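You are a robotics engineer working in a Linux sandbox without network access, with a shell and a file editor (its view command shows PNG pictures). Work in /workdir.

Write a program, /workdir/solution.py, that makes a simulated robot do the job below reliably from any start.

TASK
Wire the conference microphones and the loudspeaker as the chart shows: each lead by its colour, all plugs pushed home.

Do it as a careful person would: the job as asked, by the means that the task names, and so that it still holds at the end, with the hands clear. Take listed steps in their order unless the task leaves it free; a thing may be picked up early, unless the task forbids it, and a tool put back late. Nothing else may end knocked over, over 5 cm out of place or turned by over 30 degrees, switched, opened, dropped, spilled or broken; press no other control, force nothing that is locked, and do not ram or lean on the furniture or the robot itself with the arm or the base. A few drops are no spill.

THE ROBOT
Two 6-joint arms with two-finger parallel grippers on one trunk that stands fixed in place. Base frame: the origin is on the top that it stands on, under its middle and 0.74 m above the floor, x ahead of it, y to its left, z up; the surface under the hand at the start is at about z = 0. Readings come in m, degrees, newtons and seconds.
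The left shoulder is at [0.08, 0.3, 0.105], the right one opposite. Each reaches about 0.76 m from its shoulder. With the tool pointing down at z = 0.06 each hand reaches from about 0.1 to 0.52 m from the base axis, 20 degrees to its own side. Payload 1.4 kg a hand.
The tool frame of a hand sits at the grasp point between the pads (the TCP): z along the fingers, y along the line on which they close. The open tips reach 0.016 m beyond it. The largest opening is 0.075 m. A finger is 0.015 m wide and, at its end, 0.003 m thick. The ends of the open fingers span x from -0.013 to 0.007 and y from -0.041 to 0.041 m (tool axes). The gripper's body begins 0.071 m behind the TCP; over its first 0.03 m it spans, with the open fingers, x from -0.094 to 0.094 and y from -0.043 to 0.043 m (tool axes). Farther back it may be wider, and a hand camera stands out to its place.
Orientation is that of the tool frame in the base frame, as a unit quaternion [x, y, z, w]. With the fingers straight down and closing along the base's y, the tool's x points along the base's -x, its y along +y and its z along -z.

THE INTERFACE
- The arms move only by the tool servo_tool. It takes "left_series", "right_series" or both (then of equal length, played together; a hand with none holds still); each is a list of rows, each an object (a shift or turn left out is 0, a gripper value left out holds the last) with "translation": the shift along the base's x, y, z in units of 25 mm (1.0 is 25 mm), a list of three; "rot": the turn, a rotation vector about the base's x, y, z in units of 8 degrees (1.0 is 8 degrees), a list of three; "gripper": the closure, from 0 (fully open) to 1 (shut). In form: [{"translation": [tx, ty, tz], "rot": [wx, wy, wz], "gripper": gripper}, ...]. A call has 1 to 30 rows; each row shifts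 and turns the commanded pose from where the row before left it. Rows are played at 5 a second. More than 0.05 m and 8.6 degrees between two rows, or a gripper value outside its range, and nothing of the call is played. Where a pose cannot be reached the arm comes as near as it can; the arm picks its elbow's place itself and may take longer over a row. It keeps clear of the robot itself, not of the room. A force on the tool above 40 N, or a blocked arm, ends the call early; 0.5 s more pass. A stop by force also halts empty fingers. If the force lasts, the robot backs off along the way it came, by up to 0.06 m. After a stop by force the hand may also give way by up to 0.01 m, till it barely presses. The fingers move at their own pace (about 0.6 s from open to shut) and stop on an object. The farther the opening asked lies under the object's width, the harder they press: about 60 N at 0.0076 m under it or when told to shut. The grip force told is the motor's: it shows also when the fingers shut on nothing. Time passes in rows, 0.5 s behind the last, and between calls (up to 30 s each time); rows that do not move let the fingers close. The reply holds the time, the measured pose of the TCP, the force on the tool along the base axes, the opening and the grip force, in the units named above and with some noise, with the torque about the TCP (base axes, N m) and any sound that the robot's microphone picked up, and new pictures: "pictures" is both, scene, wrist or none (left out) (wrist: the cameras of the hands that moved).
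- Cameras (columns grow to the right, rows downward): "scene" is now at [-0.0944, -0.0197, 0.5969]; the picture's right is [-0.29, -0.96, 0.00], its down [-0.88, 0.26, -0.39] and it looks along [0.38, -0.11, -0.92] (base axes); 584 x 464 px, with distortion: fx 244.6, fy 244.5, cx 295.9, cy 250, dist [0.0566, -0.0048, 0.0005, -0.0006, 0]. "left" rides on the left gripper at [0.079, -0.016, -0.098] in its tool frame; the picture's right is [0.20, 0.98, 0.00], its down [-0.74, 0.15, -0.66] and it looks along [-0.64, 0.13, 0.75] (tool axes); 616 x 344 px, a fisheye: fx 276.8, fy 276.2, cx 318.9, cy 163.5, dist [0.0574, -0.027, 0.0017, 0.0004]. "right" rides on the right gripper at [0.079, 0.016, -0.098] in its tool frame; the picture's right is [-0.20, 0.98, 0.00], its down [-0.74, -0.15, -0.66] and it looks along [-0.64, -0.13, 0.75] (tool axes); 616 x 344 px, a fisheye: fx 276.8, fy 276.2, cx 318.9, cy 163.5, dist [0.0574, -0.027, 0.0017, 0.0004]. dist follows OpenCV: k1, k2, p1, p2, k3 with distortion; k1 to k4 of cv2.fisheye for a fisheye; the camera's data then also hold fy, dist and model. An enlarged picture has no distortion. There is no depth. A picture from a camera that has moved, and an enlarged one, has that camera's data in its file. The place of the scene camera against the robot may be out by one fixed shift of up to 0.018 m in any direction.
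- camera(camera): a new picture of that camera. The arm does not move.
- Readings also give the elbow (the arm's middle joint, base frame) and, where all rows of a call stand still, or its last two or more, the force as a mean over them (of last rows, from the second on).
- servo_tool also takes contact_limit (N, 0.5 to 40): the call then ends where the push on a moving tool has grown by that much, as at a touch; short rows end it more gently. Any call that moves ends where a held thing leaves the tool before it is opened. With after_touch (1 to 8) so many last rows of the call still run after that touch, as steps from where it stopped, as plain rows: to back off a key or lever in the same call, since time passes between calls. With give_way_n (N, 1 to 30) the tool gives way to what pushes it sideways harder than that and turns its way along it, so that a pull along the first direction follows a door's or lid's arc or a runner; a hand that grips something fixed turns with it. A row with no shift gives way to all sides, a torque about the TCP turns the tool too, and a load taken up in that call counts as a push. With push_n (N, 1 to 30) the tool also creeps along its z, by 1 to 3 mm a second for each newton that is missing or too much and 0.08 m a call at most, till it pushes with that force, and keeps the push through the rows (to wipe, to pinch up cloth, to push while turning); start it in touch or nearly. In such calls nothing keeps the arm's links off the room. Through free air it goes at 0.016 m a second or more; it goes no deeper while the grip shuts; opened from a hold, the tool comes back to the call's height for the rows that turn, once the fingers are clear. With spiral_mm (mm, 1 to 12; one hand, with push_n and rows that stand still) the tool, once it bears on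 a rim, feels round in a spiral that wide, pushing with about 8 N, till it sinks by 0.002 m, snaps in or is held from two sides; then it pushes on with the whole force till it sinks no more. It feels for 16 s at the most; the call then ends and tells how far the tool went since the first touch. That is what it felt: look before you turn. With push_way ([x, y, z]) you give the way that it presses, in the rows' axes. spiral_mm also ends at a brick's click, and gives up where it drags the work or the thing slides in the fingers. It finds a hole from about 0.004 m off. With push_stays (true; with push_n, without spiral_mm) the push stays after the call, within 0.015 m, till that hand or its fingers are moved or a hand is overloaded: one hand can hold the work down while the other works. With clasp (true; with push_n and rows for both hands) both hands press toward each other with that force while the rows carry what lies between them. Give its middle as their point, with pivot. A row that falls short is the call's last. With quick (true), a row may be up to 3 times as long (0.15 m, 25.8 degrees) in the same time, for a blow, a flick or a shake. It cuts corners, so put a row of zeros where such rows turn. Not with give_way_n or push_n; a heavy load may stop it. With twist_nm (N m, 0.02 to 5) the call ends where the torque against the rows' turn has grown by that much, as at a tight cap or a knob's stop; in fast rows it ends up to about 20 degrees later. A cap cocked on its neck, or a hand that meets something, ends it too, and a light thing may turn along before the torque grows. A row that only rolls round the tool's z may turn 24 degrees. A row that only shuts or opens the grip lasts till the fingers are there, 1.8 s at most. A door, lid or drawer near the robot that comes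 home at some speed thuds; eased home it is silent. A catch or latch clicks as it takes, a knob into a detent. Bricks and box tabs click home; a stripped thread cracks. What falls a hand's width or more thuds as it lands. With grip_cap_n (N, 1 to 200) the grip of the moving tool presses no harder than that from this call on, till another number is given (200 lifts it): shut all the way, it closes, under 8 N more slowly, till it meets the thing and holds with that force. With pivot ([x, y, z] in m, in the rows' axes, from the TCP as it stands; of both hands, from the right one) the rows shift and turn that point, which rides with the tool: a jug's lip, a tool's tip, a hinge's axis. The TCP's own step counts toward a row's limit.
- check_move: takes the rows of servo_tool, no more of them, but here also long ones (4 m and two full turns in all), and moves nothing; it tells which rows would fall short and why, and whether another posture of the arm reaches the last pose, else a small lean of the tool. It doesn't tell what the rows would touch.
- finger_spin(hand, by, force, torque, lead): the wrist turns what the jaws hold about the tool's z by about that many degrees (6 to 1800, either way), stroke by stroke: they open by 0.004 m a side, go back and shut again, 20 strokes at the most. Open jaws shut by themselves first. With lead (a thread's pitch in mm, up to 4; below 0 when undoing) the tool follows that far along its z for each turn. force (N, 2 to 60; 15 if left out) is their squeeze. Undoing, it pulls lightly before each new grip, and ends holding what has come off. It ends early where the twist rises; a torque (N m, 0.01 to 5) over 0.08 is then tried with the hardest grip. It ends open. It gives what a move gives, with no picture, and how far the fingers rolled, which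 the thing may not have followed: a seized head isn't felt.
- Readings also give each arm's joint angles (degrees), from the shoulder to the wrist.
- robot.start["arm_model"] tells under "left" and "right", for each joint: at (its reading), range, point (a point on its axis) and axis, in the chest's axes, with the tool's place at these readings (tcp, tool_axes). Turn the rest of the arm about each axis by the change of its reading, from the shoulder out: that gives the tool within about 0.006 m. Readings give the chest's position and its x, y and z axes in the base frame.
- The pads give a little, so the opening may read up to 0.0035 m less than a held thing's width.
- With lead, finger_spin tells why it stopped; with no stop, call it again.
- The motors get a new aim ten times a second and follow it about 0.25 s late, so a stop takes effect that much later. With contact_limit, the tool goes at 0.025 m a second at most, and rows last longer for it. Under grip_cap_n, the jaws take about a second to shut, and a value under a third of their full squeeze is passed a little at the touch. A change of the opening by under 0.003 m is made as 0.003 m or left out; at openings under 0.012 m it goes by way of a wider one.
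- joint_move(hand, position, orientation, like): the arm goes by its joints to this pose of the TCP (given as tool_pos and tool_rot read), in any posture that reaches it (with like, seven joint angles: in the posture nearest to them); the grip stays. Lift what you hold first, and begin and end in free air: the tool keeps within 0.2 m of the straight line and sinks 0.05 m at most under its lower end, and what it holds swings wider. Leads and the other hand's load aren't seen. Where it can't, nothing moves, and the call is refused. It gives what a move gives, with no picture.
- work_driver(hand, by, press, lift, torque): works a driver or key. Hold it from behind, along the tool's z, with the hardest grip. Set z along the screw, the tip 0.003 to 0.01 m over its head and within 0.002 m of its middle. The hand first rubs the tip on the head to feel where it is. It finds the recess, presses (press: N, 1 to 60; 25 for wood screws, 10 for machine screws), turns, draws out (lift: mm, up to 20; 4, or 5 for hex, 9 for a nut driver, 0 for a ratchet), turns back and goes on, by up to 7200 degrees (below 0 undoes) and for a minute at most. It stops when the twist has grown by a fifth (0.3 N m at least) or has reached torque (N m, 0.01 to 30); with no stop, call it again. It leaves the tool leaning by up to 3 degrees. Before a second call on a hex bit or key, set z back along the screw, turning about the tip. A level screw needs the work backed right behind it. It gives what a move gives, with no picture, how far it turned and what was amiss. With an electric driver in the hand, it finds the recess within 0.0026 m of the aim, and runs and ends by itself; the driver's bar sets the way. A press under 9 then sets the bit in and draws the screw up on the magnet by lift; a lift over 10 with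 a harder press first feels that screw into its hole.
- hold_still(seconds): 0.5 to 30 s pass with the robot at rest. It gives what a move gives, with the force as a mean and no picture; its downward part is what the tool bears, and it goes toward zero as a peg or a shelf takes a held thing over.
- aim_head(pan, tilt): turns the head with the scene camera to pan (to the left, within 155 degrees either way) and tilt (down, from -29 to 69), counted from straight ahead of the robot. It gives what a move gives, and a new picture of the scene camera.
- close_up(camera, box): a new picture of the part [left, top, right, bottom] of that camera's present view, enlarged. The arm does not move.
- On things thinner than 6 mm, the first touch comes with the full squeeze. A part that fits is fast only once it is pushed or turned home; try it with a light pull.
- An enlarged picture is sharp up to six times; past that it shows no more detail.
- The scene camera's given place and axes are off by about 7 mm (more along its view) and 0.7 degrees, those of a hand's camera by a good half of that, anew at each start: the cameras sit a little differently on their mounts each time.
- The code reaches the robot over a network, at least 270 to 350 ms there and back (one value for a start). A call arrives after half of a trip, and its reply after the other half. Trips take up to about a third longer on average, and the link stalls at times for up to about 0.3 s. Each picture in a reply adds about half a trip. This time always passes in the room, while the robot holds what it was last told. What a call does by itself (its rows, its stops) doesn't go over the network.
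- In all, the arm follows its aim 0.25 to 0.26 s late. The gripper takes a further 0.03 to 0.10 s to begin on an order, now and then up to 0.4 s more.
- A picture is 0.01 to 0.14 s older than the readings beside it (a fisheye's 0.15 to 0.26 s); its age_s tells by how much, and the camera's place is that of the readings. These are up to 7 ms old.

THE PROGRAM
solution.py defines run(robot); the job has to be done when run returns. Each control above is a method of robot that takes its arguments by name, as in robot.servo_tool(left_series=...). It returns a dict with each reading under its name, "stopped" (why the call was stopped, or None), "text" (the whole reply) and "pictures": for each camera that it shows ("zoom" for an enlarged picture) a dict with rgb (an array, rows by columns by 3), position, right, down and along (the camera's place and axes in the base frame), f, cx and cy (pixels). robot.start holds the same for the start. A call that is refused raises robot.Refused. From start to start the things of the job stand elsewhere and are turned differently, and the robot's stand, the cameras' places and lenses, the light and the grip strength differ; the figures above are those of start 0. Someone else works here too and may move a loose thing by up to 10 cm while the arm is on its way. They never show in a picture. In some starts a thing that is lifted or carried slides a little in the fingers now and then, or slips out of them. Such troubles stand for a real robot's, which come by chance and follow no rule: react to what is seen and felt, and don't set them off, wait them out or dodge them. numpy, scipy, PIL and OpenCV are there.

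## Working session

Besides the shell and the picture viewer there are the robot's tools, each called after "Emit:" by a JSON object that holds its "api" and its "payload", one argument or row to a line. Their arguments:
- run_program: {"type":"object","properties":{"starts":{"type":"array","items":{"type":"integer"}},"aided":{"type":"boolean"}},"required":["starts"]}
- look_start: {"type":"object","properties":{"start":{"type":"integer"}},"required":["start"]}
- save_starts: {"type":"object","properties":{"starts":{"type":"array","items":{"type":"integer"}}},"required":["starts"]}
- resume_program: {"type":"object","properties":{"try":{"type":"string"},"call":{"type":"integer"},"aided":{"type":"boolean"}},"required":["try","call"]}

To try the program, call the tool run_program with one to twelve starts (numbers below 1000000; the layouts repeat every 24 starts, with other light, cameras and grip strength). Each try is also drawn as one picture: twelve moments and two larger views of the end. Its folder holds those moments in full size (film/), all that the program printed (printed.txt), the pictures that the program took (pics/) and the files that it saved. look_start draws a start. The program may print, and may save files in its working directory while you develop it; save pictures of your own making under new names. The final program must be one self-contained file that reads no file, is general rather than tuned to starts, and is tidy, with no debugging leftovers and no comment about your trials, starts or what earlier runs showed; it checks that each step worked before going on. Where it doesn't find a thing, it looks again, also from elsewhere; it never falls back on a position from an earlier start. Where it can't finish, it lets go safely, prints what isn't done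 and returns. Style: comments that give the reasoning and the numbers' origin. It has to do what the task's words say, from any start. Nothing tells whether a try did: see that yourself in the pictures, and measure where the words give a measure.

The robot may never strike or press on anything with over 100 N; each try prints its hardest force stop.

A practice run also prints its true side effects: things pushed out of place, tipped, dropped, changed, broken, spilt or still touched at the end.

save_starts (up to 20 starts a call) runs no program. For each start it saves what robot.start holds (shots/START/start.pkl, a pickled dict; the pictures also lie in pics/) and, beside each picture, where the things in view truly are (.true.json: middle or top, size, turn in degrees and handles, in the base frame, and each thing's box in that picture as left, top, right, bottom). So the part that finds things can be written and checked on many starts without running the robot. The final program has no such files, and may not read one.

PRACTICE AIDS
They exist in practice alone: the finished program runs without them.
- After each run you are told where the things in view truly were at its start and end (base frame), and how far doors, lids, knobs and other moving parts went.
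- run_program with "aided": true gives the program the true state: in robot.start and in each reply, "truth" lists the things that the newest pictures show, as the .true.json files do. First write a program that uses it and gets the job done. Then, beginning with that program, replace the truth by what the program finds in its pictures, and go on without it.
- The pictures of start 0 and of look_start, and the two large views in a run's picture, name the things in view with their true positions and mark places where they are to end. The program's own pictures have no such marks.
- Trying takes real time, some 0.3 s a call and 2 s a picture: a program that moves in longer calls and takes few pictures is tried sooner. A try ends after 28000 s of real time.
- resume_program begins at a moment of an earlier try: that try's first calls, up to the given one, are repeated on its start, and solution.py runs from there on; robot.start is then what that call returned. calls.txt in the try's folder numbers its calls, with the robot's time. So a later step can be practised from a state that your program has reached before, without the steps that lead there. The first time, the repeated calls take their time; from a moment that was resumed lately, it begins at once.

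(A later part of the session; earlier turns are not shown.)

```bash
cd /workdir && cat src/00_head.py src/70_plan.py
```

```text
"""Wire the conference set as its chart shows.

The plugs lie flat on the table and have to go into their sockets nose down, their wide side
running from front to back.  A hand that has picked a plug off the table cannot hold it so without
its wrist meeting the goosenecks.  So each plug is re-gripped in the air:

    1. the hand that will plug it in (the worker) picks it up from above;
    2. the other hand (the helper) takes it by the nose and gives it a quarter turn;
    3. the worker takes it again from behind, by its wide faces;
    4. the worker comes at the socket from the front, pushes the plug home and tests it.

The arms' readings are off by millimetres and degrees, and a socket leaves half a millimetre of
play.  The head camera therefore only says roughly where things are.  Each grip and each insertion
is steered by the hand's own camera, which sees the fingers and the goal in one picture.

Lengths are in metres, angles in radians, poses are 4 x 4 matrices in the base frame.
"""
import itertools
from collections import Counter
from contextlib import suppress
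from copy import copy
from dataclasses import dataclass, replace
from functools import partial

import cv2
import numpy as np
from scipy import ndimage
from scipy.optimize import least_squares
from scipy.sparse.csgraph import dijkstra
from scipy.spatial import ConvexHull, cKDTree
from scipy.spatial.transform import Rotation

MM = 1e-3
DEG = np.pi / 180
X, Y, Z = 0, 1, 2
UP = np.array([0.0, 0.0, 1.0])
HANDS = ("left", "right")
OTHER = {"left": "right", "right": "left"}
RANDOM = np.random.default_rng(0)


class Setback(Exception):
    """A step did not work; the caller tidies up and tries again."""


def persist(step, *arguments, tries=3, recover=lambda: None):
    """Try a step till it works, but only so often."""
    for _ in range(tries - 1):
        with suppress(Setback):
            return step(*arguments)
        recover()
    return step(*arguments)


# ------------------------------------------------------------------------------------------------
# Poses.  Where it makes sense these take arrays, so that many poses are worked out at once.
# ------------------------------------------------------------------------------------------------

def turn(axis, angle):
    """A turn about the X, Y or Z axis."""
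    pose = np.tile(np.eye(4), np.shape(angle) + (1, 1))
    i, j = (axis + 1) % 3, (axis + 2) % 3
    pose[..., i, i] = pose[..., j, j] = np.cos(angle)
    pose[..., j, i] = np.sin(angle)
    pose[..., i, j] = -np.sin(angle)
    return pose


def shift(x=0.0, y=0.0, z=0.0):
    vector = np.stack(np.broadcast_arrays(x, y, z), -1)
    pose = np.tile(np.eye(4), vector.shape[:-1] + (1, 1))
    pose[..., :3, 3] = vector
    return pose


def inverse(pose):
    return np.linalg.inv(pose)


def place(pose, points):
    """Points given in the frame `pose`, in the frame that `pose` is given in."""
    points = np.asarray(points, float)
    if points.ndim == 1:
        return pose[..., :3, :3] @ points + pose[..., :3, 3]
    return points @ np.swapaxes(pose[..., :3, :3], -1, -2) + pose[..., None, :3, 3]


def from_vector(vector):
    """The pose for six numbers: a shift and a rotation vector."""
    pose = shift(*vector[:3])
    pose[:3, :3] = Rotation.from_rotvec(vector[3:]).as_matrix()
    return pose


def to_vector(pose):
    return np.r_[pose[:3, 3], Rotation.from_matrix(pose[:3, :3]).as_rotvec()]


def gap(pose, other):
    """The distance and the angle between two poses."""
    vector = to_vector(inverse(pose) @ other)
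    return length(vector[:3]), length(vector[3:])


def heading(pose):
    """Which way a pose's x axis points, seen from above."""
    return np.arctan2(pose[..., Y, X], pose[..., X, X])


def wrap(angle):
    return (angle + np.pi) % (2 * np.pi) - np.pi


def length(vectors):
    return np.linalg.norm(vectors, axis=-1)


def ramp(value, low, high):
    """0 at `low`, 1 at `high`, level beyond them."""
    return np.clip((value - low) / (high - low), 0, 1)


def choices(*values):
    """All combinations of some values, as one array for each."""
    return np.array(list(itertools.product(*values)), float).T


def grid(xs, ys, zs):
    """All points with these coordinates; a single number adds no dimension."""
    return np.squeeze(np.stack(np.meshgrid(xs, ys, zs, indexing="ij"), -1))
# ------------------------------------------------------------------------------------------------
# Choosing grips and places.  Many choices are drawn up, each gets a cost, and the cheapest is taken.
# ------------------------------------------------------------------------------------------------

# From where a hand first looks, in its tool frame: the arms may be 0.03 m off, and against each
# other 0.045 m.  The shift to the camera's side keeps the goal near the middle of the picture.
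STAND_OFF = shift(0.02, 0, -0.062)
LOOK_OPENING, NEAR_OPENING = 0.06, 0.034
BETWEEN_ARMS = np.array([0.25, 0.0])  # where both hands reach best
LEASH = 0.22  # a cable is 0.325 m long; 0.03 m at each end runs straight on, the rest is slack
TAIL = np.array([PLUG_TAIL - 0.03, 0, 0])  # where that straight end stops
# The way of a hand that lays a lead out: how far behind the place where the far plug is to end,
# and how high.  That plug hangs 0.3 m below the hand; it is set down, and then drawn straight.
LAY_OUT = np.array([(-0.12, 0.37), (-0.08, 0.28), (0.05, 0.2), (0.17, 0.1), (0.29, 0.06)])
DETOUR = 14  # the cost of laying a plug down and picking it up again; an easy step costs 0 to 2
LINE_OF_SIGHT = np.array([-0.57, 0, 0.82])  # from a hand's camera to its fingertips
# A plug that is home, in its socket's frame: nose down, its y toward the front.
SEATED = shift(z=PLUG_FACE) @ turn(Y, 90 * DEG) @ turn(X, -90 * DEG)
# Plans stay this far inside the joints' ranges, to leave room for steering by sight.  A straight
# elbow and a wrist swayed by a right angle steer badly, so they get more.
SPARE_LOW, SPARE_HIGH = np.array([[6, 6, 22, 7, 14, 8], [6, 6, 6, 7, 14, 8]]) * DEG


def grasp(lean, along, depth):
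    """The tool's pose in a plug's frame, the jaws closing along the plug's y.

    At a `lean` of 0 the fingers come straight down on the lying plug, the camera over its cable;
    at 90 degrees they come from behind, at -90 from the front.  The point `along` the plug's axis
    lies `depth` behind the middle of the fingertips.
    """
    return shift(x=along) @ turn(Y, np.pi - lean) @ shift(z=depth - FINGERTIP[0, Z])


def plugging_grasp(pitch):
    """By the wide faces, so that the hand leans toward the front by `pitch` when the plug is in."""
    return turn(X, 90 * DEG) @ grasp(90 * DEG + pitch, 0, 6 * MM)


def nose_grasp(plug, lean):
    """By the nose, as deep as leaves the fingers' edges a little room before the plug's body."""
    grasps = grasp(lean, 0, 3 * MM * np.abs(np.cos(lean)))
    edges = place(grasps, np.array([(5, 0, 16), (-5, 0, 16), (-13, 0, 8)]) * MM)
    room = 7 * MM if plug.is_round else 4.5 * MM
    return shift(x=PLUG_FACE + room - edges[..., X].min(-1)) @ grasps


def improve(rough_costs, fine_costs, whim, middle, spread):
    """The lowest cost and its row of numbers, sought at random and then round the best ones.

    `fine_costs` take long to work out, and are only added where the rough ones leave a chance.
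    """
    samples, costs = np.zeros((0, len(middle))), np.zeros(0)
    wave = RANDOM.normal(0, 0.7 / spread)
    for share in np.geomspace(0.6, 0.1, 7):
        if len(samples):
            new = RANDOM.normal(RANDOM.choice(samples, 600), share * spread)
        else:
            new = RANDOM.normal(middle, spread, (15000, len(middle)))
        rough = rough_costs(new) + whim / 2 * np.sin((new - middle) @ wave)
        best = np.argsort(rough)[:min(np.isfinite(rough).sum(), 200 if len(samples) else 600)]
        if len(best):
            samples = np.vstack([samples, new[best]])
            costs = np.r_[costs, rough[best] + fine_costs(new[best])]
            best = np.argsort(costs)[:min(np.isfinite(costs).sum(), 12)]
            samples, costs = samples[best], costs[best]
    return (costs[0], samples[0]) if len(samples) else (np.inf, middle)


def posture_cost(hand, tools):
    q = joints_for(hand, tools)
    spare = np.minimum(q - JOINT_LOW - SPARE_LOW, JOINT_HIGH - SPARE_HIGH - q).min(-1)
    return np.where(spare > 0, 1 - ramp(spare, 0, 12 * DEG), np.inf)


def swollen(balls, points):
    """Balls that allow for a hand whose place at some point is known, but its turn only to 3°."""
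    centres, radii = balls
    return centres, radii + 3 * DEG * length(centres - points[..., None, :])


def stand_cost(bench, hand, tools, opening, by_sight=False):
    """How awkward tool poses are; infinite where out of reach or too near to something.

    A hand that is steered `by_sight` of what stands on the table may come much nearer to it.  If
    need be, a fingertip may slide down a casing's side.
    """
    costs = posture_cost(hand, tools)
    fine = np.isfinite(costs)
    balls = arm_balls(hand, joints_for(hand, tools[fine]), opening)
    if by_sight:
        balls = swollen(balls, place(tools[fine], [0, 0, FINGERTIP[0, Z]]))
    room = np.minimum(bench.clearance(balls, table=not by_sight) - (0 if by_sight else 0.015),
                      foot_clearance(hand, tools[fine]) - 0.01)
    room[(balls[0][..., Z] < balls[1] - 2 * MM).any(-1)] = -1
    costs[fine] += np.interp(room / MM, [-3, 3, 20], [8, 1.5, 0], left=np.inf)
    return costs


def approach_cost(bench, hand, tools, opening, by_sight=False):
    """The cost of standing at tool poses and of coming to them along the fingers."""
    return (stand_cost(bench, hand, tools, opening, by_sight)
            + stand_cost(bench, hand, tools @ STAND_OFF, LOOK_OPENING, by_sight))


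def clutter_distance(points, clutter):
    return cKDTree(clutter[:, :2]).query(points[..., :2])[0]


# -- picking up ----------------------------------------------------------------------------------

@dataclass
class Pick:
    cost: float
    hand: str
    part: str
    pose: np.ndarray  # of the plug
    grasp: np.ndarray
    opening: float


def plan_pick(bench, hand, plug, pose, onward):
    """The best way for a hand to pick up a plug; `onward` gives the cost of going on with each part.

    On the body, leans round 20 degrees leave the nose free for the other hand; those round 165 are
    the same with the hand turned about.  On the nose, leans round -25 and 210 leave the body free.
    """
    ends = place(pose, [(PLUG_TAIL, 0, 0), (plug.tip, 0, 0)])
    clutter = bench.clutter[line_distance(bench.clutter, *ends) > 0.015]
    picks = []
    for part, opening in (("body", 34), ("body", 25), ("nose", 30), ("boot", 20)):
        if part not in onward:
            continue
        leans = ([*range(-40, 1, 8), *range(198, 231, 6)] if part == "nose"
                 else [*range(-30, 61, 10), *range(150, 211, 10)])
        quarter, tilt, lean = choices(range(4), range(-24, 25, 12), leans)
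        if part == "nose":
            grasps = nose_grasp(plug, lean * DEG)
            costs = np.minimum(np.abs(lean + 25), np.abs(lean - 210)) / 10
        else:
            grasps = grasp(lean * DEG, (-3 if part == "body" else -20) * MM, 3.5 * MM)
            costs = np.minimum(np.abs(lean - 20), np.abs(lean - 165) + 30) / 20
        grasps = turn(X, (90 * quarter + tilt) * DEG) @ grasps
        jaws = place(pose @ grasps, grid(0, np.linspace(-1, 1, 7) * opening / 2, 16) * MM)
        costs += (approach_cost(bench, hand, pose @ grasps, opening * MM, True) + onward[part]
                  + 4 * ramp(clutter_distance(jaws, clutter).min(1), 8 * MM, 2 * MM)
                  + np.abs(tilt) / 10 + (opening < 30) + bench.whim * RANDOM.random(len(lean)))
        picks.append(Pick(costs.min(), hand, part, pose, grasps[costs.argmin()], opening * MM))
    return cheapest(picks)


def cheapest(options):
    return min(options, key=lambda option: option.cost)


# -- plugging in ---------------------------------------------------------------------------------

def plugging_costs(bench, hand, plug, key, grasps):
    """The ways round that a plug may sit in a socket, and their costs (rows) for some grasps."""
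    seats = SEATED @ turn(X, plug.alike * DEG)
    local = seats[:, None] @ grasps
    aside = np.abs(np.arctan2(local[..., Y, Z], local[..., X, Z])).ravel()
    tools = bench.socket(key) @ local.reshape(-1, 4, 4)
    above = shift(z=plug.tip - PLUG_FACE + 0.01) @ tools
    costs = (approach_cost(bench, hand, above, 2 * PLUG_RADIUS, True)
             + stand_cost(bench, hand, tools, 2 * PLUG_RADIUS, True)
             + np.where(aside < 55 * DEG, aside / (20 * DEG), np.inf))  # it steers by the label
    return seats, costs.reshape(len(seats), -1)


def plan_seat(bench, hand, plug, key, held):
    """The pose in a socket's frame in which a hand can put the plug that it holds."""
    seats, costs = plugging_costs(bench, hand, plug, key, inverse(held))
    # With the plug further from the fingers' line, the camera would not see into the socket.
    if costs.min() == np.inf or not 0.3 < held[X, X] < 0.88 or held[Z, X] < 0:
        raise Setback(f"the {hand} hand cannot plug in with this grip")
    return seats[costs.argmin()]


def plan_plugging(bench, hand, plug, key):
    """The cost and the best grasp for plugging into a socket.

    The more the hand leans, the further it is from the goosenecks and the loudspeaker's tower, but
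    the flatter is its camera's view of the socket.  A grasp may come out 3 degrees steeper.
    """
    pitches = np.arange(30, 55, 3)
    grasps = plugging_grasp(pitches * DEG)
    costs = plugging_costs(bench, hand, plug, key, grasps)[1].min(0) + (pitches - 30) / 5
    costs = (costs[1:] + costs[:-1]) / 2
    return costs.min(), grasps[1 + costs.argmin()]


def plan_waiting(bench, helper, held, key, work):
    """The tool pose in which the helper holds a lead's other plug while the worker is at `work`.

    That is well within the cable's reach, its tail toward the socket, and over the bare table.
    """
    worker, tail = OTHER[helper], place(bench.socket(key) @ SEATED, TAIL)
    back = shift(*0.05 * UP - 0.06 * bench.row[:3, X]) @ work
    crowded = bench.beside(*(arm_balls(worker, joints_for(worker, tool), NEAR_OPENING)
                             for tool in (work, back)))

    def tools_for(samples):
        x, y, z, yaw, pitch, roll = samples.T
        yaw = yaw + np.arctan2(y - ARM_BASE[helper][Y], x - ARM_BASE[helper][X])
        return shift(x, y, z) @ turn(Z, yaw) @ turn(Y, np.pi - pitch) @ turn(Z, roll)

    def rough_costs(samples):
        tools = tools_for(samples)
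        poses = tools @ held
        way = place(poses, TAIL) - tail
        return (posture_cost(helper, tools) + np.abs(poses[:, Z, 3] - 0.09) / 0.04
                + np.interp(length(way), [0.12, 0.15, 0.2], [0, 1, 8], right=np.inf)
                - 1.5 * (poses[:, :3, X] * way).sum(1) / length(way)
                + 3 * ramp(way @ bench.row[:3, X], -0.08, -0.03)
                + 3 * ramp(line_clearance(work, tail, tail + way), 0.03, 0))

    def fine_costs(samples):
        return stand_cost(crowded, helper, tools_for(samples), 0.01)

    cost, best = improve(rough_costs, fine_costs, bench.whim,
                         np.r_[tail[:2] - 0.1 * bench.row[:2, X], 0.12, 0, 45 * DEG, 0],
                         np.r_[0.12, 0.15, 0.04, 25 * DEG, 25 * DEG, 60 * DEG])
    if cost == np.inf:
        raise Setback(f"the {helper} hand has no place to wait")
    return tools_for(best)


# -- passing from hand to hand -------------------------------------------------------------------

def hands_clear(grasp_a, grasps_b):
    """Whether two hands on one plug keep clear of each other, either of them open."""
    def bulk(grasps, opening):
        centres, radii = hand_balls(opening)
        return swollen((place(grasps, centres), radii), np.zeros(3))

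    return np.all([ball_clearance(bulk(grasp_a, a), bulk(grasps_b, b)) > -1 * MM
                   for a, b in ((0.016, NEAR_OPENING), (NEAR_OPENING, 0.008))], 0)


@dataclass
class Meeting:
    cost: float
    pose: np.ndarray = None  # of the plug
    grasps: dict = None  # by hand


def plan_meeting(bench, plug, worker, hold, vice, anchor, near):
    """Where the worker, with the grasp `hold`, and the helper, with `vice`, can share a plug.

    The plug stays about level with the worker above it: the cable then hangs down out of the way.
    Staying low and `near` where the lead lies disturbs it least.  If the cable is fast at an
    `anchor`, its length is a hard limit, and the worker's camera must not get behind it.  The
    cameras should look down, as the table is a plainer background than the room, against which a
    white plug hardly shows at all.
    """
    helper = OTHER[worker]
    vices = turn(X, plug.alike * DEG) @ vice
    vices = vices[hands_clear(hold, vices)]
    if not len(vices):
        return Meeting(np.inf)
    wrist_up = np.arctan2(-hold[Y, Z], -hold[Z, Z])

    def meetings(samples):
        side, x, y, z, yaw, dip, roll = samples.T
        # Halfway between straight across and straight at the helper's base suits both arms.
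        yaw = yaw + np.arctan2(ARM_BASE[helper][Y] - y, (ARM_BASE[helper][X] - x) / 2)
        poses = shift(x, y, z) @ turn(Z, yaw) @ turn(Y, dip) @ turn(X, wrist_up + roll)
        return poses, {helper: vices[np.int_(side % 1 * len(vices))], worker: hold}

    def rough_costs(samples):
        poses, grasps = meetings(samples)
        costs = length(samples[:, 5:]) / (30 * DEG) + np.abs(poses[:, Z, 3] - 0.12) / 0.04
        for hand, each in grasps.items():
            tools = poses @ each
            rise = tools[:, Z, :3] @ LINE_OF_SIGHT
            costs += (posture_cost(hand, tools) + ramp(rise, -0.1, 0.5)
                      + 4 * (plug.colour == "white") * ramp(rise, -0.7, 0))
        if anchor is None:
            return costs + np.maximum(length(place(poses, TAIL) - near) - 0.14, 0) / 0.05
        cable = line_clearance(poses @ hold, poses[:, :3, 3], anchor)
        stretch = length(place(poses, TAIL) - anchor)
        return (costs + 5 * ramp(cable, 0.05, 0)
                + np.interp(stretch, [0.05, 0.13, LEASH - 0.02, LEASH], [2, 0, 1, 3], right=np.inf))

    def fine_costs(samples):
        poses, grasps = meetings(samples)
        return sum(approach_cost(bench, hand, poses @ each, NEAR_OPENING)
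                   for hand, each in grasps.items())

    middle = BETWEEN_ARMS if anchor is None else (BETWEEN_ARMS + anchor[:2]) / 2
    cost, best = improve(rough_costs, fine_costs, bench.whim, np.r_[0, middle, 0.16, 0, 0, 0],
                         np.r_[0.5, 0.07, 0.09, 0.04, 35 * DEG, 22 * DEG, 35 * DEG])
    return Meeting(cost, *meetings(best))


def plan_regrip(bench, plug, worker, hold, final, anchor, near):
    """The meeting at which the helper takes a plug, so that it can give it back in a `final` grasp.

    The helper best comes in line with the nose and takes it by its narrow sides.  A round plug it
    takes from any side, and then has to see its face: the worker's finger may hide the rest.
    """
    best = Meeting(np.inf)
    ways = ((0, -25), [0]) if plug.is_round else ((0, 35, -35, 60), (0, 1))
    for slant, quarter in itertools.product(*ways):
        cost = abs(slant) / 20 + quarter
        if cost + 4 < best.cost:  # else it could not be much better
            vice = turn(X, quarter * 90 * DEG) @ nose_grasp(plug, (slant - 90) * DEG)
            first, second = (plan_meeting(bench, plug, worker, each, vice, anchor, near)
                             for each in (hold, final))
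            best = cheapest([best, replace(first, cost=cost + first.cost + second.cost)])
    return best


# -- laying down ---------------------------------------------------------------------------------

def lying_cost(bench, hand, poses, grasps):
    """How badly plugs lie for being picked up with one of some grasps.

    A plug never lands just as it is meant to, so it needs room round it and may be turned.
    """
    ends = place(poses, [TAIL, -TAIL])
    costs = 4 * ramp(bench.clearance((ends, np.zeros(2)), table=False), 0.06, 0.01)
    for spring in (-25, 0, 25):
        costs += np.min([np.minimum(stand_cost(bench, hand, poses @ turn(Z, spring * DEG) @ each,
                                               NEAR_OPENING, True), 4) for each in grasps], 0)
    return costs


def plan_lay_down(bench, hand, plug, held, near, anchor=None):
    """The tool pose that lays a held plug down near a point, so that it is easy to take again."""
    corners = np.vstack([place(held, plug.corners), *fingers(FINGER_CORNERS, NEAR_OPENING)])
    again = [grasp(20 * DEG, 0, 0), turn(X, np.pi) @ grasp(165 * DEG, 0, 0)]

    def tools_for(samples):
        x, y, yaw, lean = samples.T
        tools = shift(x, y) @ turn(Z, yaw) @ turn(Y, np.pi - lean)
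        return shift(z=3 * MM - place(tools, corners)[..., Z].min(-1)) @ tools

    def rough_costs(samples):
        tools = tools_for(samples)
        poses = tools @ held
        costs = (length((poses[:, :3, 3] - near)[:, :2]) / 0.04 + 5 * np.abs(poses[:, Z, X])
                 + 4 * ramp(clutter_distance(poses[:, :3, 3], bench.clutter), 0.05, 0.01)
                 + posture_cost(hand, tools) + 9 * ramp(np.abs(samples[:, 3]), 28 * DEG, 40 * DEG))
        if anchor is not None:  # the further from it, the less the cable lifts the plug's tail
            costs += np.interp(length(place(poses, TAIL) - anchor), [0.1, LEASH - 0.03, LEASH],
                               [4, 0, 3], right=np.inf)
        return costs

    def fine_costs(samples):
        tools = tools_for(samples)
        poses = tools @ held
        lying = shift(*poses[:, :2, 3].T, PLUG_RADIUS) @ turn(Z, heading(poses))
        return (approach_cost(bench, hand, shift(z=0.03) @ tools, NEAR_OPENING)
                + lying_cost(bench, hand, lying, again))

    cost, best = improve(rough_costs, fine_costs, bench.whim, np.r_[near[:2], 0, 0],
                         np.r_[0.07, 0.07, 2, 25 * DEG])
    if cost == np.inf:
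        raise Setback("there is no place to lay the plug down")
    return tools_for(best)


def plan_lay_out(bench, worker, plug):
    """The tool poses by which the worker lays a lead out, and the spot where its far plug ends.

    That is a clear spot with the plug's nose toward the helper, though the cable's curl may draw it
    0.1 m further.  The hand goes along the row with its camera leading.  It leans well forward, so
    that the curl lies down flat instead of arching up and rolling the far plug over.
    """
    helper = OTHER[worker]
    grasps = [turn(X, np.pi) @ nose_grasp(plug, 210 * DEG)]
    behind, heights = LAY_OUT.T[..., None]
    across = heading(bench.row) + np.sign(ARM_BASE[helper][Y]) * 90 * DEG

    def landings(samples):
        x, y, yaw = np.transpose(samples)
        return shift(x, y, PLUG_RADIUS) @ turn(Z, across + yaw)

    def ways(samples):
        poses = landings(samples)
        x, y, _ = np.moveaxis((poses @ shift(x=-behind))[..., :3, 3], -1, 0)
        yaw = np.arctan2(y - ARM_BASE[worker][Y], x - ARM_BASE[worker][X])
        pitch = np.interp(heights, (0.06, 0.34), (38, 60)) * DEG
        roll = np.clip(wrap(yaw[-1] - heading(poses)), -98 * DEG, 98 * DEG)
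        return shift(x, y, heights) @ turn(Z, yaw) @ turn(Y, np.pi - pitch) @ turn(Z, roll)

    def rough_costs(samples):
        track = place(landings(samples), grid(np.linspace(-0.06, 0.03, 4), 0, 0))
        return (posture_cost(worker, ways(samples)).mean(0) + np.abs(samples[:, 2]) / (15 * DEG)
                + 4 * ramp(clutter_distance(track, bench.clutter), 0.05, 0.01).mean(1))

    def fine_costs(samples):
        cable = place(landings(samples), grid([0, -0.08, -0.16, -0.24], 0, 0))
        return (sum(stand_cost(bench, worker, tools, 2 * PLUG_RADIUS) for tools in ways(samples))
                + 6 * ramp(bench.clearance((cable, np.zeros(4)), table=False), 0.13, 0.02)
                + np.mean([lying_cost(bench, helper, landings(samples) @ shift(*off), grasps)
                           for off in ((0, -0.03), (0, 0.03), (-0.1, 0))], 0))

    cost, best = improve(rough_costs, fine_costs, bench.whim, np.r_[BETWEEN_ARMS, 0],
                         np.r_[0.05, 0.08, 15 * DEG])
    if cost == np.inf:
        raise Setback("there is no place to lay the lead out")
    return ways([best])[:, 0], landings(best)[:3, 3]


def plan_turn_about(bench, hand, start, goal):
    """Two postures between which a hand rolls from one posture's roll to another's.

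    The fingers point straight down: were they level, the cable would be wound round them.
    """
    yaws, outs = choices(np.arange(-60, 61, 10) * DEG, (0.22, 0.25, 0.28))
    postures = np.tile(rest_joints(yaws, outs, 0.11, 0), (3, 1, 1))
    postures[..., -1] = np.linspace(start, goal, 3)[:, -1:]
    room = bench.clearance(arm_balls(hand, postures, NEAR_OPENING)).min(0)
    way = tool_distance(postures[0], start) + tool_distance(postures[-1], goal)
    return postures[::2, np.argmin(way + ramp(room, 0.05, -0.05))]
```

```bash
cd /workdir && cat src/87_plugging.py src/80_sight.py src/20_rig.py
```

```text
# ------------------------------------------------------------------------------------------------
# Plugging in
# ------------------------------------------------------------------------------------------------

# The tip comes down a little behind the hole, leaning so that its front corner is lowest, and is
# then drawn toward the robot till it drops in.  (Pushed the other way, the leaning hand would wedge
# it against the plate.)  The nose's chamfer takes care of some 2.5 mm to either side.
TOUCH_DOWN = 6.5
# For each try: from how far aside the tip comes (mm), how far aside it feels (mm) and how far the
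# plug leans (degrees).  The camera shows a plug's lean in the fingers only to within 6 degrees.
SWEEPS = ((45, 0, 9), (30, 0, 5), (-30, 1.5, 13), (0, -1.5, 9))


class Plugging:
    """One plug's way into a socket.  Places are those of its tip in the socket's frame, in mm."""

    def __init__(self, hands, hand, key):
        self.hands, self.rig, self.plug = hands, hands.rig, hands.plug
        self.hand, self.key = hand, key
        self.unit = replace(hands.bench.units[key[0]])  # as this hand sees it, with its arm's errors
        self.seat = plan_seat(hands.bench, hand, self.plug, key, hands.held[hand])
        self.home = (PLUG_FACE - self.plug.tip) / MM
        self.snaps = self.rig.snaps  # those that had been heard before

    def tool_for(self, x, y, z, tilt=0):
        return (self.unit.socket(self.key[1]) @ shift(x * MM, y * MM, z * MM) @ turn(Y, tilt * DEG)
                @ shift(z=-self.home * MM) @ self.seat @ inverse(self.hands.held[self.hand]))

    def point(self):
        return place(self.hands.held[self.hand], [self.plug.tip, 0, 0])

    def tip(self):
        frame = inverse(self.unit.socket(self.key[1])) @ self.rig.tool(self.hand)
        return place(frame, self.point()) / MM

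    def tilt(self):
        pose = inverse(self.unit.pose) @ self.rig.tool(self.hand) @ self.hands.held[self.hand]
        return -np.arcsin(pose[X, X]) / DEG

    def look(self, first=False):
        """Where the tip is, from one picture that shows both the plug and the unit."""
        rig, hand, unit = self.rig, self.hand, self.unit
        view = hand_view(rig, hand, 0.45, 0.15)
        self.hands.check_hold(hand, view)
        pose = rig.tool(hand) @ self.hands.held[hand]
        covers = rig.finger_solids(hand) + [place(pose, self.plug.body), place(pose, self.plug.nose)]
        guesses = (guesses_round(view, unit.pose, range(-36, 37, 12), (0, -5, 5)) if first
                   else guesses_round(view, unit.pose, (0, -7, 7)))
        fit = locate(view, unit, guesses, (20, 20, 20, 4, 4, 4), 0.04 if first else 0.015, covers)
        if fit.support < 0.45:
            raise Setback(f"the {hand} camera does not show {unit.name}")
        unit.pose = fit.pose
        return self.tip()

    def stroke(self, *stops):
        """Move through stops: (row, x, y, z, tilt, newtons toward the back, newtons upward)."""
        rows, *columns = np.array(stops).T
        x, y, z, tilt, *forces = (np.interp(np.arange(rows[-1]) + 1, rows, each) for each in columns)
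        with suppress(Setback):  # the next look shows how far it got
            self.rig.stroke(self.hand, self.tool_for(x, y, z, tilt), self.point(),
                            np.transpose(forces) @ self.unit.pose[:3, [X, Z]].T)

    def press(self, force, tilt):
        with suppress(Setback):  # a blocked arm merely stops pressing
            self.rig.press(self.hand, self.point(), force, self.tool_for(0, 0, 0, tilt))

    def aim(self, aside, tilt):
        """Hover over the socket.  Coming from `aside` wipes a cable that lies there off it."""
        with suppress(Setback):
            self.rig.glide(self.hand, self.tool_for(-4, aside, 15), 0.008)
        self.rig.glide(self.hand, self.tool_for(TOUCH_DOWN, 0, 10, tilt), 0.008)
        for _ in range(5):
            if np.all(np.abs(self.look() - (TOUCH_DOWN, 0, 6)) < (2.5, 1.5, 6)):
                break
            self.rig.glide(self.hand, self.tool_for(TOUCH_DOWN, 0, 5, tilt), 0.008)

    def feel(self, y, tilt):
        """Feel for the hole along a line."""
        x, _, z = self.tip()
        self.stroke((0, x, y, z, tilt, 0, 0), (4, TOUCH_DOWN, y, -1, tilt, 0, 0),
                    (7, TOUCH_DOWN, y, -2, tilt, 0.5, -3))
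        x, aside, z = self.look()
        # Metal on the plate has a friction of nearly 1, so the pull is as strong as the push.
        if not self.is_in() and x > -1:
            self.stroke((0, x, aside, -1, tilt, 0, -3), (6, 0, y, -2, tilt, -1.5, -3),
                        (16, -7, y, -3, tilt, -3.5, -3), (24, -3, y, -5, -tilt / 5, -1, -5))
            self.look()

    def is_in(self):
        return self.tip()[Z] < -2

    def push_home(self):
        """Straighten the plug, and rock it while pushing: it jams when it is 3 degrees off.

        Push fits take up to 24 N, and the joints' friction swallows up to 8.
        """
        x, y, z = self.tip()
        self.stroke((0, x, y, z, self.tilt(), 0, -5), (8, x, y, min(z, self.home + 4), 0, 0, -8))
        for force, tilt in itertools.product((20, 25, 32), (0, -2, -4, -2, 0, 2, 4, 2)):
            if self.rig.snaps == self.snaps:
                self.press(force, tilt)

    def is_home(self):
        """A plug that has not been heard to snap is pulled: it comes out again unless it is home."""
        self.rig.relax(self.hand)
        if self.rig.snaps > self.snaps:
            return True
        self.withdraw()
        return self.look()[Z] < self.home + 2

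    def withdraw(self):
        """Pull straight out, more gently than would lift the unit."""
        x, y, z = self.tip()
        self.stroke((0, x, y, z, self.tilt(), 0, 2), (10, x, y, max(z, 0), 0, 0, 2),
                    (14, x, y, 12, 0, 0, 0))
        self.rig.relax(self.hand)

    def lookout(self, side):
        """The tool pose from which the hand first looks at the unit."""
        return self.tool_for(-50, 30 * side, 42)

    def run(self, side):
        """Put the plug in and push it home; its cable is to be kept to one `side` (1: the left)."""
        hands = self.hands
        hands.move(self.hand, self.lookout(side))
        self.look(first=True)
        for aside, y, lean in SWEEPS:
            # A hand that leans by more than 53 degrees has its camera level with the unit's top.
            spare = 53 - np.arccos(hands.held[self.hand][Z, X]) / DEG
            tilt = 0 if self.plug.is_round else -min(lean, spare)
            if not self.is_in():
                self.aim(aside * side, tilt / 2)
                with suppress(Setback):
                    self.feel(y, tilt)
            if self.is_in():
                self.push_home()
            if self.is_home():
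                hands.bench.plugged[self.key] = self.plug.colour
                return hands.let_go(self.hand)
        if self.is_in():  # carrying it off would drag the unit along
            hands.let_go(self.hand)
        raise Setback(f"the {self.plug.colour} plug does not snap into {' '.join(self.key)}")
# ------------------------------------------------------------------------------------------------
# What the head camera finds on the table
# ------------------------------------------------------------------------------------------------

TILE = 0.22  # the radius of a view with about a pixel to the millimetre
TILES = grid((0.46, 0.22, 0.7), (0, -0.28, 0.28, -0.56, 0.56), 0.02).reshape(-1, 3)


class Lookout:
    def __init__(self, rig, bench):
        self.rig, self.bench = rig, bench
        self.pan = None
        self.duds = []  # the places where a hand has gone for a plug in vain

    def view(self, middle, radius):
        """Turns the head only for what lies far to a side, where the lens is least true."""
        pan = 30 * round(np.arctan2(middle[Y], middle[X] + 0.3) / (75 * DEG))
        if pan != self.pan:
            self.rig.call("aim_head", pan=pan, tilt=50)
            self.pan = pan
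        return head_view(self.rig, middle, radius, self.bench.head_fix)

    def find_units(self):
        """Search the table for all units.  Their known height shows the camera's error in that."""
        units, sightings = self.bench.units, []
        for middle in TILES:
            view = self.view(middle, TILE)
            sightings += sight_units(view, middle, 0.3, units.values())
            fits = best_sightings(sightings)
            if sum(fit.support > 0.75 for fit in fits.values()) == len(units):
                break
        if len(fits) < len(units):
            raise Setback(f"not in sight: {', '.join(set(units) - set(fits))}")
        height = np.median([fit.pose[Z, 3] for fit in fits.values()])
        for name, fit in fits.items():
            units[name].pose = at_level(view, fit.pose, height)
        self.bench.correct(UP * (UNIT_HEIGHT - height))
        self.bench.mark_row()

    def read_chart(self):
        row = self.bench.row
        units = sorted(self.bench.units.values(), key=lambda unit: -unit.pose[:3, 3] @ row[:3, Y])
        guess = row @ CHART_FOOT @ shift(z=0.2)
        return Chart(units).read(self.view(guess[:3, 3], TILE), guess)

    def review(self, unit):
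        """Follow a unit that has been moved, and strike off plugs that are no longer in it."""
        bench = self.bench
        plugs = {key: Plug(colour) for key, colour in bench.plugged.items() if key[0] == unit.name}
        middle = unit.pose[:3, 3]
        view = self.view(middle, TILE)
        fit = locate(view, unit, unit.pose @ turn(Z, np.array([0, -6, 6]) * DEG),
                     (30, 30, 5, 0.01, 0.01, 8), 0.02,
                     [place(bench.socket(key) @ SEATED, plug.body) for key, plug in plugs.items()])
        if fit.support < 0.65:
            sightings = sight_units(view, middle, TILE, bench.units.values())
            fit = clearly_better(fit, best_sightings(sightings).get(unit.name, fit))
        if fit.support < 0.5:  # something hides it; the hand's camera will have to find it
            return
        unit.pose = at_level(view, fit.pose, UNIT_HEIGHT)
        for key, plug in plugs.items():
            seated = bench.socket(key) @ SEATED
            if fit_outline(view, plug, seated, (2, 2, 2, 1, 1, 1), 3 * MM).support < 0.3:
                del bench.plugged[key]

    def loose_plugs(self, plug, near, count, further=7):
        """The poses of up to `count` plugs that lie `near` a point, or in some `further` views."""
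        fits = []
        for middle in [near, *TILES[np.argsort(length(TILES - near))[:further]]]:
            view = self.view(middle, TILE)
            if middle is near:
                self.note_clutter(view, middle)
            for pixel in plug_spots(view, plug.colour, view.scale(middle)):
                fits += [fit_loose_plug(view, plug, pixel, level)
                         for level in self.levels(view, pixel)]
            found = []
            for fit in sorted(fits, key=lambda fit: -self.trust(fit)):
                pixel = view.pixels(fit.pose[:3, 3])
                if fit.support > 0.58 and all(length(view.pixels(other.pose[:3, 3]) - pixel)
                                              > 0.012 * view.scale(middle) for other in found):
                    found.append(fit)
            if sum(self.trust(fit) > 0.72 for fit in found) >= count:
                break
        return [fit.pose for fit in found[:count] if self.trust(fit) > self.trust(found[0]) - 0.2]

    def trust(self, fit):
        return fit.support - 0.06 * sum(length(fit.pose[:3, 3] - dud) < 0.015 for dud in self.duds)

    def levels(self, view, pixel):
        """What a loose plug that is seen at a pixel may rest on: the table, or a unit's top."""
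        bench = self.bench
        not_loose = ([(bench.socket(key) @ SEATED, 0.015) for key in bench.plugged]
                     + [(self.rig.tool(hand), 0.06) for hand in HANDS])
        for level in (0, UNIT_HEIGHT):
            spot = view.at_height(pixel, level + PLUG_RADIUS)
            sight = np.linspace(spot, (spot + view.eye) / 2, 100)
            borne = level == 0 or min(box_distance(spot, *each) for each in bench.casings()) < 0.012
            in_sight = min(box_distance(sight, *each).min() for each in bench.boxes()) > -7 * MM
            if borne and in_sight and all(length(sight - pose[:3, 3]).min() > radius
                                          for pose, radius in not_loose):
                yield level

    def note_clutter(self, view, middle):
        """Note where leads lie before the units, so that the fingers can keep off them."""
        mask = np.any([lead_mask(view, colour, view.scale(middle)) for colour in COLOURS], 0)
        spots = view.at_height(2 * np.argwhere(mask[::2, ::2])[:, ::-1], PLUG_RADIUS)
        self.bench.clutter = spots[place(inverse(self.bench.row), spots)[:, X] < UNIT_FRONT - 0.02]


def at_level(view, pose, height):
    """A pose, slid along the line of sight to a height."""
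    middle = pose[:3, 3]
    return shift(*view.at_height(view.pixels(middle), height) - middle) @ pose
# ------------------------------------------------------------------------------------------------
# Driving the arms
# ------------------------------------------------------------------------------------------------

FULL_OPENING = 0.075
ROW_SHIFT, ROW_TURN = 0.025, 8 * DEG  # the units of servo_tool's rows
LONGEST_ROW = (0.048, 8.4 * DEG)
# Measured on the arms: a sliding joint trails its command by this much, through friction ...
JOINT_LAG = np.array([0.45, 1.35, 1.05, 1.05, 1.25, 0.75]) * DEG
# ... and a blocked one presses with this many N m for each radian that the command lies ahead.
JOINT_STIFFNESS = np.array([80, 80, 80, 10, 10, 10])


class Rig:
    """The robot with its latest readings, and the joint angles that each arm was last told."""

    def __init__(self, robot):
        self.robot = robot
        self.reading = robot.start
        self.cameras = dict(robot.start["pictures"])
        self.told = {hand: self.joints(hand) for hand in HANDS}
        self.snaps = 0  # how many have been heard
        self.lag = dict.fromkeys(HANDS, JOINT_LAG)
        self.load = {hand: NO_LOAD for hand in HANDS}  # balls in the tool frame
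        self.mount = {hand: inverse(self.tool(hand)) @ View(self.cameras[hand]).pose
                      for hand in HANDS}  # the hand cameras' poses in their tool frames

    def call(self, control, **arguments):
        try:
            reply = getattr(self.robot, control)(**arguments)
        except self.robot.Refused as refusal:
            raise Setback(f"{control} was refused: {refusal}") from refusal
        if "left_tool_pos" in reply:
            self.reading = reply
        self.cameras.update(reply["pictures"])
        self.snaps += any(sound in str(reply.get("heard")) for sound in ("snap", "click"))
        return reply

    def tool(self, hand):
        pose = shift(*self.reading[hand + "_tool_pos"])
        pose[:3, :3] = Rotation.from_quat(self.reading[hand + "_tool_rot"]).as_matrix()
        return pose

    def joints(self, hand):
        """Worked out from the tool's pose, which is read more finely than the angles are."""
        return joints_for(hand, self.tool(hand))

    def opening(self, hand):
        return self.reading[hand + "_opening"]

    def touches(self, hand):
        """In free air, the joints' friction shows as up to some 8 N."""
        return length(self.reading[hand + "_force"]) > 10

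    def balls(self, hand, q=None):
        """An arm's bulk with what it holds, as it stands or at other joint angles."""
        q = self.joints(hand) if q is None else q
        return arm_balls(hand, q, self.opening(hand), self.load[hand])

    def finger_solids(self, hand, tool=None):
        tool = self.tool(hand) if tool is None else tool
        return [place(tool, finger) for finger in fingers(FINGER_CORNERS, self.opening(hand))]

    def rows(self, hand, commands):
        """servo_tool's rows for joint angles: one for each, or more where it would be too long."""
        poses = [tool_pose(hand, self.told[hand])]
        for q in np.clip(commands, JOINT_LOW, JOINT_HIGH):
            for count in itertools.count(2):
                steps = tool_pose(hand, np.linspace(self.told[hand], q, count))
                if np.all(np.array([gap(a, b) for a, b in zip(steps, steps[1:])]) < LONGEST_ROW):
                    break
            poses += list(steps[1:])
            self.told[hand] = q
        return [{"translation": ((b - a)[:3, 3] / ROW_SHIFT).tolist(),
                 "rot": (to_vector(b @ inverse(a))[3:] / ROW_TURN).tolist()}
                for a, b in zip(poses, poses[1:])]

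    def play(self, commands, opening=None):
        """Send joint angles (by hand).  An arm that is cut short is then aimed at where it stands."""
        series = {hand + "_series": self.rows(hand, each) for hand, each in commands.items()}
        count = max(map(len, series.values()))
        for rows in series.values():
            rows += [{"translation": [0, 0, 0]}] * (count - len(rows))
            if opening is not None:
                rows[0]["gripper"] = 1 - opening / FULL_OPENING
        for first in range(0, count, 30):
            reply = self.call("servo_tool", **{name: rows[first:first + 30]
                                               for name, rows in series.items()})
            trouble = reply["stopped"] or " ".join(name for name in reply if "out of reach" in name)
            if trouble:
                self.told.update((hand, self.joints(hand)) for hand in commands)
                raise Setback(trouble)

    def ways(self, hand, path):
        """Which way (-1, 0, 1) each joint turns in each step of a path."""
        steps = np.diff(np.vstack([self.joints(hand), path]), axis=0)
        return np.where(np.abs(steps) > 0.01 * DEG, np.sign(steps), 0)

    def follow(self, paths, opening=None):
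        """Move through free air along paths of joint angles (by hand), a row for each step.

        Each joint's command leads by its lag.  At the end the lead is taken back: the joint stays
        where friction holds it, without creeping on.  What is then still missing corrects the lag,
        and the record of what the arm was told, which drifts as the rows add up.
        """
        ways = {hand: self.ways(hand, path) for hand, path in paths.items()}
        leading = {hand: paths[hand] + ways[hand] * self.lag[hand] for hand in paths}
        self.play({hand: [*q, q[-1], q[-1], paths[hand][-1]] for hand, q in leading.items()}, opening)
        for hand, path in paths.items():
            missing = (path[-1] - self.joints(hand)) * (not self.touches(hand))
            self.told[hand] = self.told[hand] - 0.4 * np.clip(missing, -2 * DEG, 2 * DEG)
            lag = self.lag[hand] + 0.4 * ways[hand][-1] * np.clip(missing, -0.3 * DEG, 0.3 * DEG)
            self.lag[hand] = np.clip(lag, 0.4 * JOINT_LAG, 1.6 * JOINT_LAG)

    def visit(self, hand, stops, pace=0.03, opening=None):
        """Go from one set of joint angles to the next, without regard to the room."""
        legs = zip([self.joints(hand), *stops], stops)
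        self.follow({hand: np.vstack([joint_line(*leg, pace) for leg in legs])}, opening)

    def glide(self, hand, goal, pace=0.012, opening=None):
        """Take the tool straight to a pose, by `pace` metres a row at most."""
        start = self.tool(hand)
        vector = to_vector(inverse(start) @ tool_pose(hand, nearest_joints(hand, goal)))
        count = int(max(length(vector[:3]) / pace, length(vector[3:]) / (5 * DEG))) + 1
        tools = np.array([start @ from_vector(vector * (k + 1) / count) for k in range(count)])
        self.follow({hand: np.clip(joints_for(hand, tools), JOINT_LOW, JOINT_HIGH)}, opening)

    def grip(self, hand, opening):
        """Open or shut the fingers; gives the opening that they come to."""
        self.play({hand: [self.told[hand]] * 2}, opening)
        return self.opening(hand)

    def stroke(self, hand, tools, point, forces):
        """Move through tool poses, a row for each, while a point on the tool presses with forces."""
        path = joints_for(hand, tools)
        commands = path + self.ways(hand, path) * self.lag[hand]
        commands += [force_lead(hand, q, point, force) for q, force in zip(path, forces)]
        self.play({hand: [*commands, commands[-1], commands[-1]]})

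    def press(self, hand, point, force, like):
        """Press down with a point on the tool, and turn about it till the tool stands `like` a pose.

        The robot takes an arm for blocked once a joint is 14 degrees behind its command, as the
        wrist of a leaning hand soon is.  Pushing a little along the lean takes load off the wrist.
        """
        q, tool = self.joints(hand), self.tool(hand)
        goal = joints_for(hand, shift(*place(tool, point) - place(like, point)) @ like)
        along = np.outer(np.linspace(0, 0.7, 36), tool[:3, Z] * [1, 1, 0])
        options = (goal + self.ways(hand, goal) * self.lag[hand]
                   + force_lead(hand, goal, point, force * (along - UP)))
        strain = np.abs(options - (q + goal) / 2).max(1)
        command = options[np.maximum(strain, 12.5 * DEG).argmin()]
        self.play({hand: [*np.linspace(self.told[hand], command, 4)[1:], command]})

    def relax(self, hand):
        self.play({hand: np.linspace(self.told[hand], self.joints(hand), 3)[1:]})


def force_lead(hand, q, point, force):
    """How far the joints' commands must lie ahead for a point (tool frame) to exert a force."""
    return force @ jacobian(hand, q, place(tool_pose(hand, q), point))[:3] / JOINT_STIFFNESS


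def tool_distance(q, other):
    """How far apart the tool is in two postures of one arm; the two arms are alike."""
    return length((tool_pose("left", q) - tool_pose("left", other))[..., :3, 3])


def joint_line(start, goal, pace, pace_angle=7 * DEG):
    """Even steps from some joint angles (of one arm or of both) to others, without the first."""
    probe = np.linspace(start, goal, 9)
    distance = tool_distance(probe[1:], probe[:-1]).sum(0).max()
    count = int(max(distance / pace, np.abs(goal - start).max() / pace_angle)) + 1
    return np.linspace(start, goal, count + 1)[1:]
```

```bash
cd /workdir && cat summ.py | head -40; ls runs | tail -20; python3 summ.py 037 2>&1 | cut -c1-170 | head -150
```

```text
import sys,glob,re
for d in sorted(glob.glob('/workdir/runs/'+sys.argv[1]+'*'),key=lambda d:int(d.split('start')[1])):
    out='== %s L%d'%(d.split('start')[1],int(d.split('start')[1])%24);cur=None
    for l in open(d+'/notes.txt'):
        m=re.match(r'\[(\d+)\] (.*)',l)
        if not m: continue
        n,t=m.groups()
        if t.startswith('CONNECT') or t.startswith('END'):
            if cur:
                if re.fullmatch('P.>>OP.TIH>IH',steps) and not res: out+=' %s ok'%cur
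                elif steps or res: out+='\n   %s %s %s\n  '%(cur,steps,res)
            if t.startswith('END'): out+=' '+t;cur=None;continue
            cur=n+':'+t[8];steps='';res=''
        elif t.startswith('pick'): steps+='P'+t[5]
        elif t.startswith('pass_to'): steps+='>'
        elif t.startswith('lay_out'): steps+='O'
        elif t.startswith('travel_tog'): steps+='T'
        elif t.startswith('run'): steps+='I'
        elif t.startswith('lay_down'): steps+='L'
        elif t.startswith('NOT HOME'): steps+='n'
        elif t.startswith('HOME'): steps+='H'
        elif t.startswith('SETBACK'): res+=' [%s] '%n+t[8:70].replace('the ','')
        elif t.startswith('EXTRA') and cur:
            if 'pop' in t: steps+='(pop%s)'%n
            elif 'thud' in t: steps+='(thud%s)'%n
            if not t.startswith('EXTRA None'): steps+='!'+n
        elif t.startswith('REVIEW') and 'set()' not in t: res+=' '+t
        elif t.startswith('PRINT') and 'Setback' not in t and 'Not done' not in t: out+='\n   '+t[:100]
    print(out.replace('\n  \n','\n'))
035_start20
035_start21
035_start3
035_start5
035_start7
035_start9
036_start1
037_start120
037_start121
037_start122
037_start123
037_start125
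037_start127
037_start128
037_start129
037_start131
037_start135
037_start140
037_start143
038_start128
== 120 L0 28:r ok
   139:b Pr>>OPlTInH>IH 
   262:w Pl>>OPrTInnnnL!480L  [478] white plug does not snap into CONTROL SPEAKER
   494:w Pl>>OPrTInH>I!623H 
   END 6 t=1405
== 121 L1 28:r ok
   137:b   [145] no loose blue plug is in sight
   151:b   [159] no loose blue plug is in sight
   165:b   [173] no loose blue plug is in sight
   179:b   [187] no loose blue plug is in sight
   193:b   [201] no loose blue plug is in sight
   207:w Pl>L  [232] right camera does not show white plug
   245:w Pl>>OPrTInH>IH 
   374:y Pr>>OPlTIH>>>IH 
   513:b   [521] no loose blue plug is in sight
   527:b   [535] no loose blue plug is in sight
   541:b   [549] no loose blue plug is in sight
   555:b   [563] no loose blue plug is in sight
   569:b   [577] no loose blue plug is in sight
   END 6 t=1046
== 122 L2
   28:r Pl>>OOPrTIH>IH  [79] far red plug cannot be got at
   155:b ok 271:w ok 400:y ok END 8 t=1126
== 123 L3
   28:r Pr>>OPlTIH>>>IH 
   154:b Pr>>OOOOOPlL  [198] far blue plug cannot be got at [206] far blue plug cannot be got at [214] far blue plug cannot be got at [222] far blue plug cannot be got at
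   245:b Pl  [257] left camera does not show blue plug
   265:b Pl>OOOOOL  [294] far no loose blue plug is in sight [302] far no loose blue plug is in sight [310] far no loose blue plug is in sight [318] far no loose blue plu
   338:b   [348] no loose blue plug is in sight
   355:b   [365] no loose blue plug is in sight
   371:w Pl>>OPrTInH>IH 
   490:y ok END 6 t=1394
== 125 L5
   28:r Pl>>OPrTIH>>>IH 
   166:b Pr>>OPlTIH>>>I!312H 
   321:w ok 445:y ok END 8 t=1193
== 127 L7
   28:r Pl>>OPrOOOPr!109OPrTIH>IH  [75] far right hand cannot get at red plug [84] far red plug cannot be got at [92] far red plug cannot be got at [109] far stopped in r
   186:b ok
   293:w Pl>>OPrTInH>IH 
   427:y Pr>>OPlTIH>>>IH 
   END 8 t=1291
== 128 L8
   28:r Pl>>OOOOPrTIH>>>IH  [74] far red plug cannot be got at [82] far red plug cannot be got at [90] far red plug cannot be got at
   184:b Pr>>OPlTIH>>>IH 
   327:w Pl>L  [359] right camera does not show white plug
   372:w ok 485:y ok END 8 t=1416
== 129 L9
   28:r Pl>>OPrTI!104H>IH 
   145:b ok 248:w ok 362:y ok END 8 t=1076
== 131 L11 28:r ok 155:b ok 279:w ok
   392:y Pr>>OOOOOL  [436] far yellow plug cannot be got at [444] far yellow plug cannot be got at [452] far yellow plug cannot be got at [460] far yellow plug cannot be 
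   480:y Pl>OOOPl!544OOPlTIH>>>IH  [516] far yellow plug cannot be got at [524] far yellow plug cannot be got at [544] far stopped in row 3 (left hand): force on tool pas
   END 8 t=1522
== 135 L15
   28:r Pl>>OOPrTIH>>>IH  [73] far red plug cannot be got at
   177:b ok
   291:w Pl>>OPrTIH>I!391H 
   400:y Pr>>OPlTInH>>L  [575] left hand does not get to plug
   END 7 t=1335
== 140 L20
   31:y Pl>>OPrLL!96  [91] there is no free way for arm
   104:y Pl>>OPrOPrTIH>>>IH  [164] far right hand out of reach, approached as far as arm can
   268:b ok
   368:r Pl>>OPr!423OPrTIH>IH  [423] far stopped in row 5 (right hand): held thing left too
   507:w Pl>>OOOOOL  [551] far there is no place to lay lead out [560] far white plug cannot be got at [562] far there is no place to lay lead out [564] far there is no p
   END 6 t=1448
== 143 L23
   31:y Pl>>OPrOOPrOPrOPrL  [82] far right camera does not show yellow plug [92] far yellow plug cannot be got at [102] far right camera does not show yellow plug [113] f
   138:y Pl>>!176L!178L  [176] stopped in row 1 (left hand): force on tool passed its
   189:y Pl  [203] left camera does not show yellow plug
   211:y Pl  [221] left camera does not show yellow plug
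   228:y Pl  [243] left camera does not show yellow plug
   250:b Pl  [253] left camera does not show blue plug
   260:b Pl  [269] left camera does not show blue plug
   277:b Pl  [286] plug has moved away from left hand
   294:b Pl!304  [304] stopped in row 13 (left hand): force on tool passed it
   312:b Pl  [334] plug has moved away from left hand
   342:r Pl  [345] left camera does not show red plug
   352:r Pl  [355] left camera does not show red plug
   362:r Pl  [365] left camera does not show red plug
   372:r Pl  [375] left camera does not show red plug
   382:r Pl  [387] left camera does not show red plug
   394:w Pl  [397] left camera does not show white plug
   404:w Pl!412!414  [412] stopped in row 8 (left hand): force on tool passed its
   420:w Pl  [429] left camera does not show white plug
   436:w Pl  [444] left camera does not show white plug
   451:w Pl  [468] left camera does not show white plug
   END 0 t=1363
```

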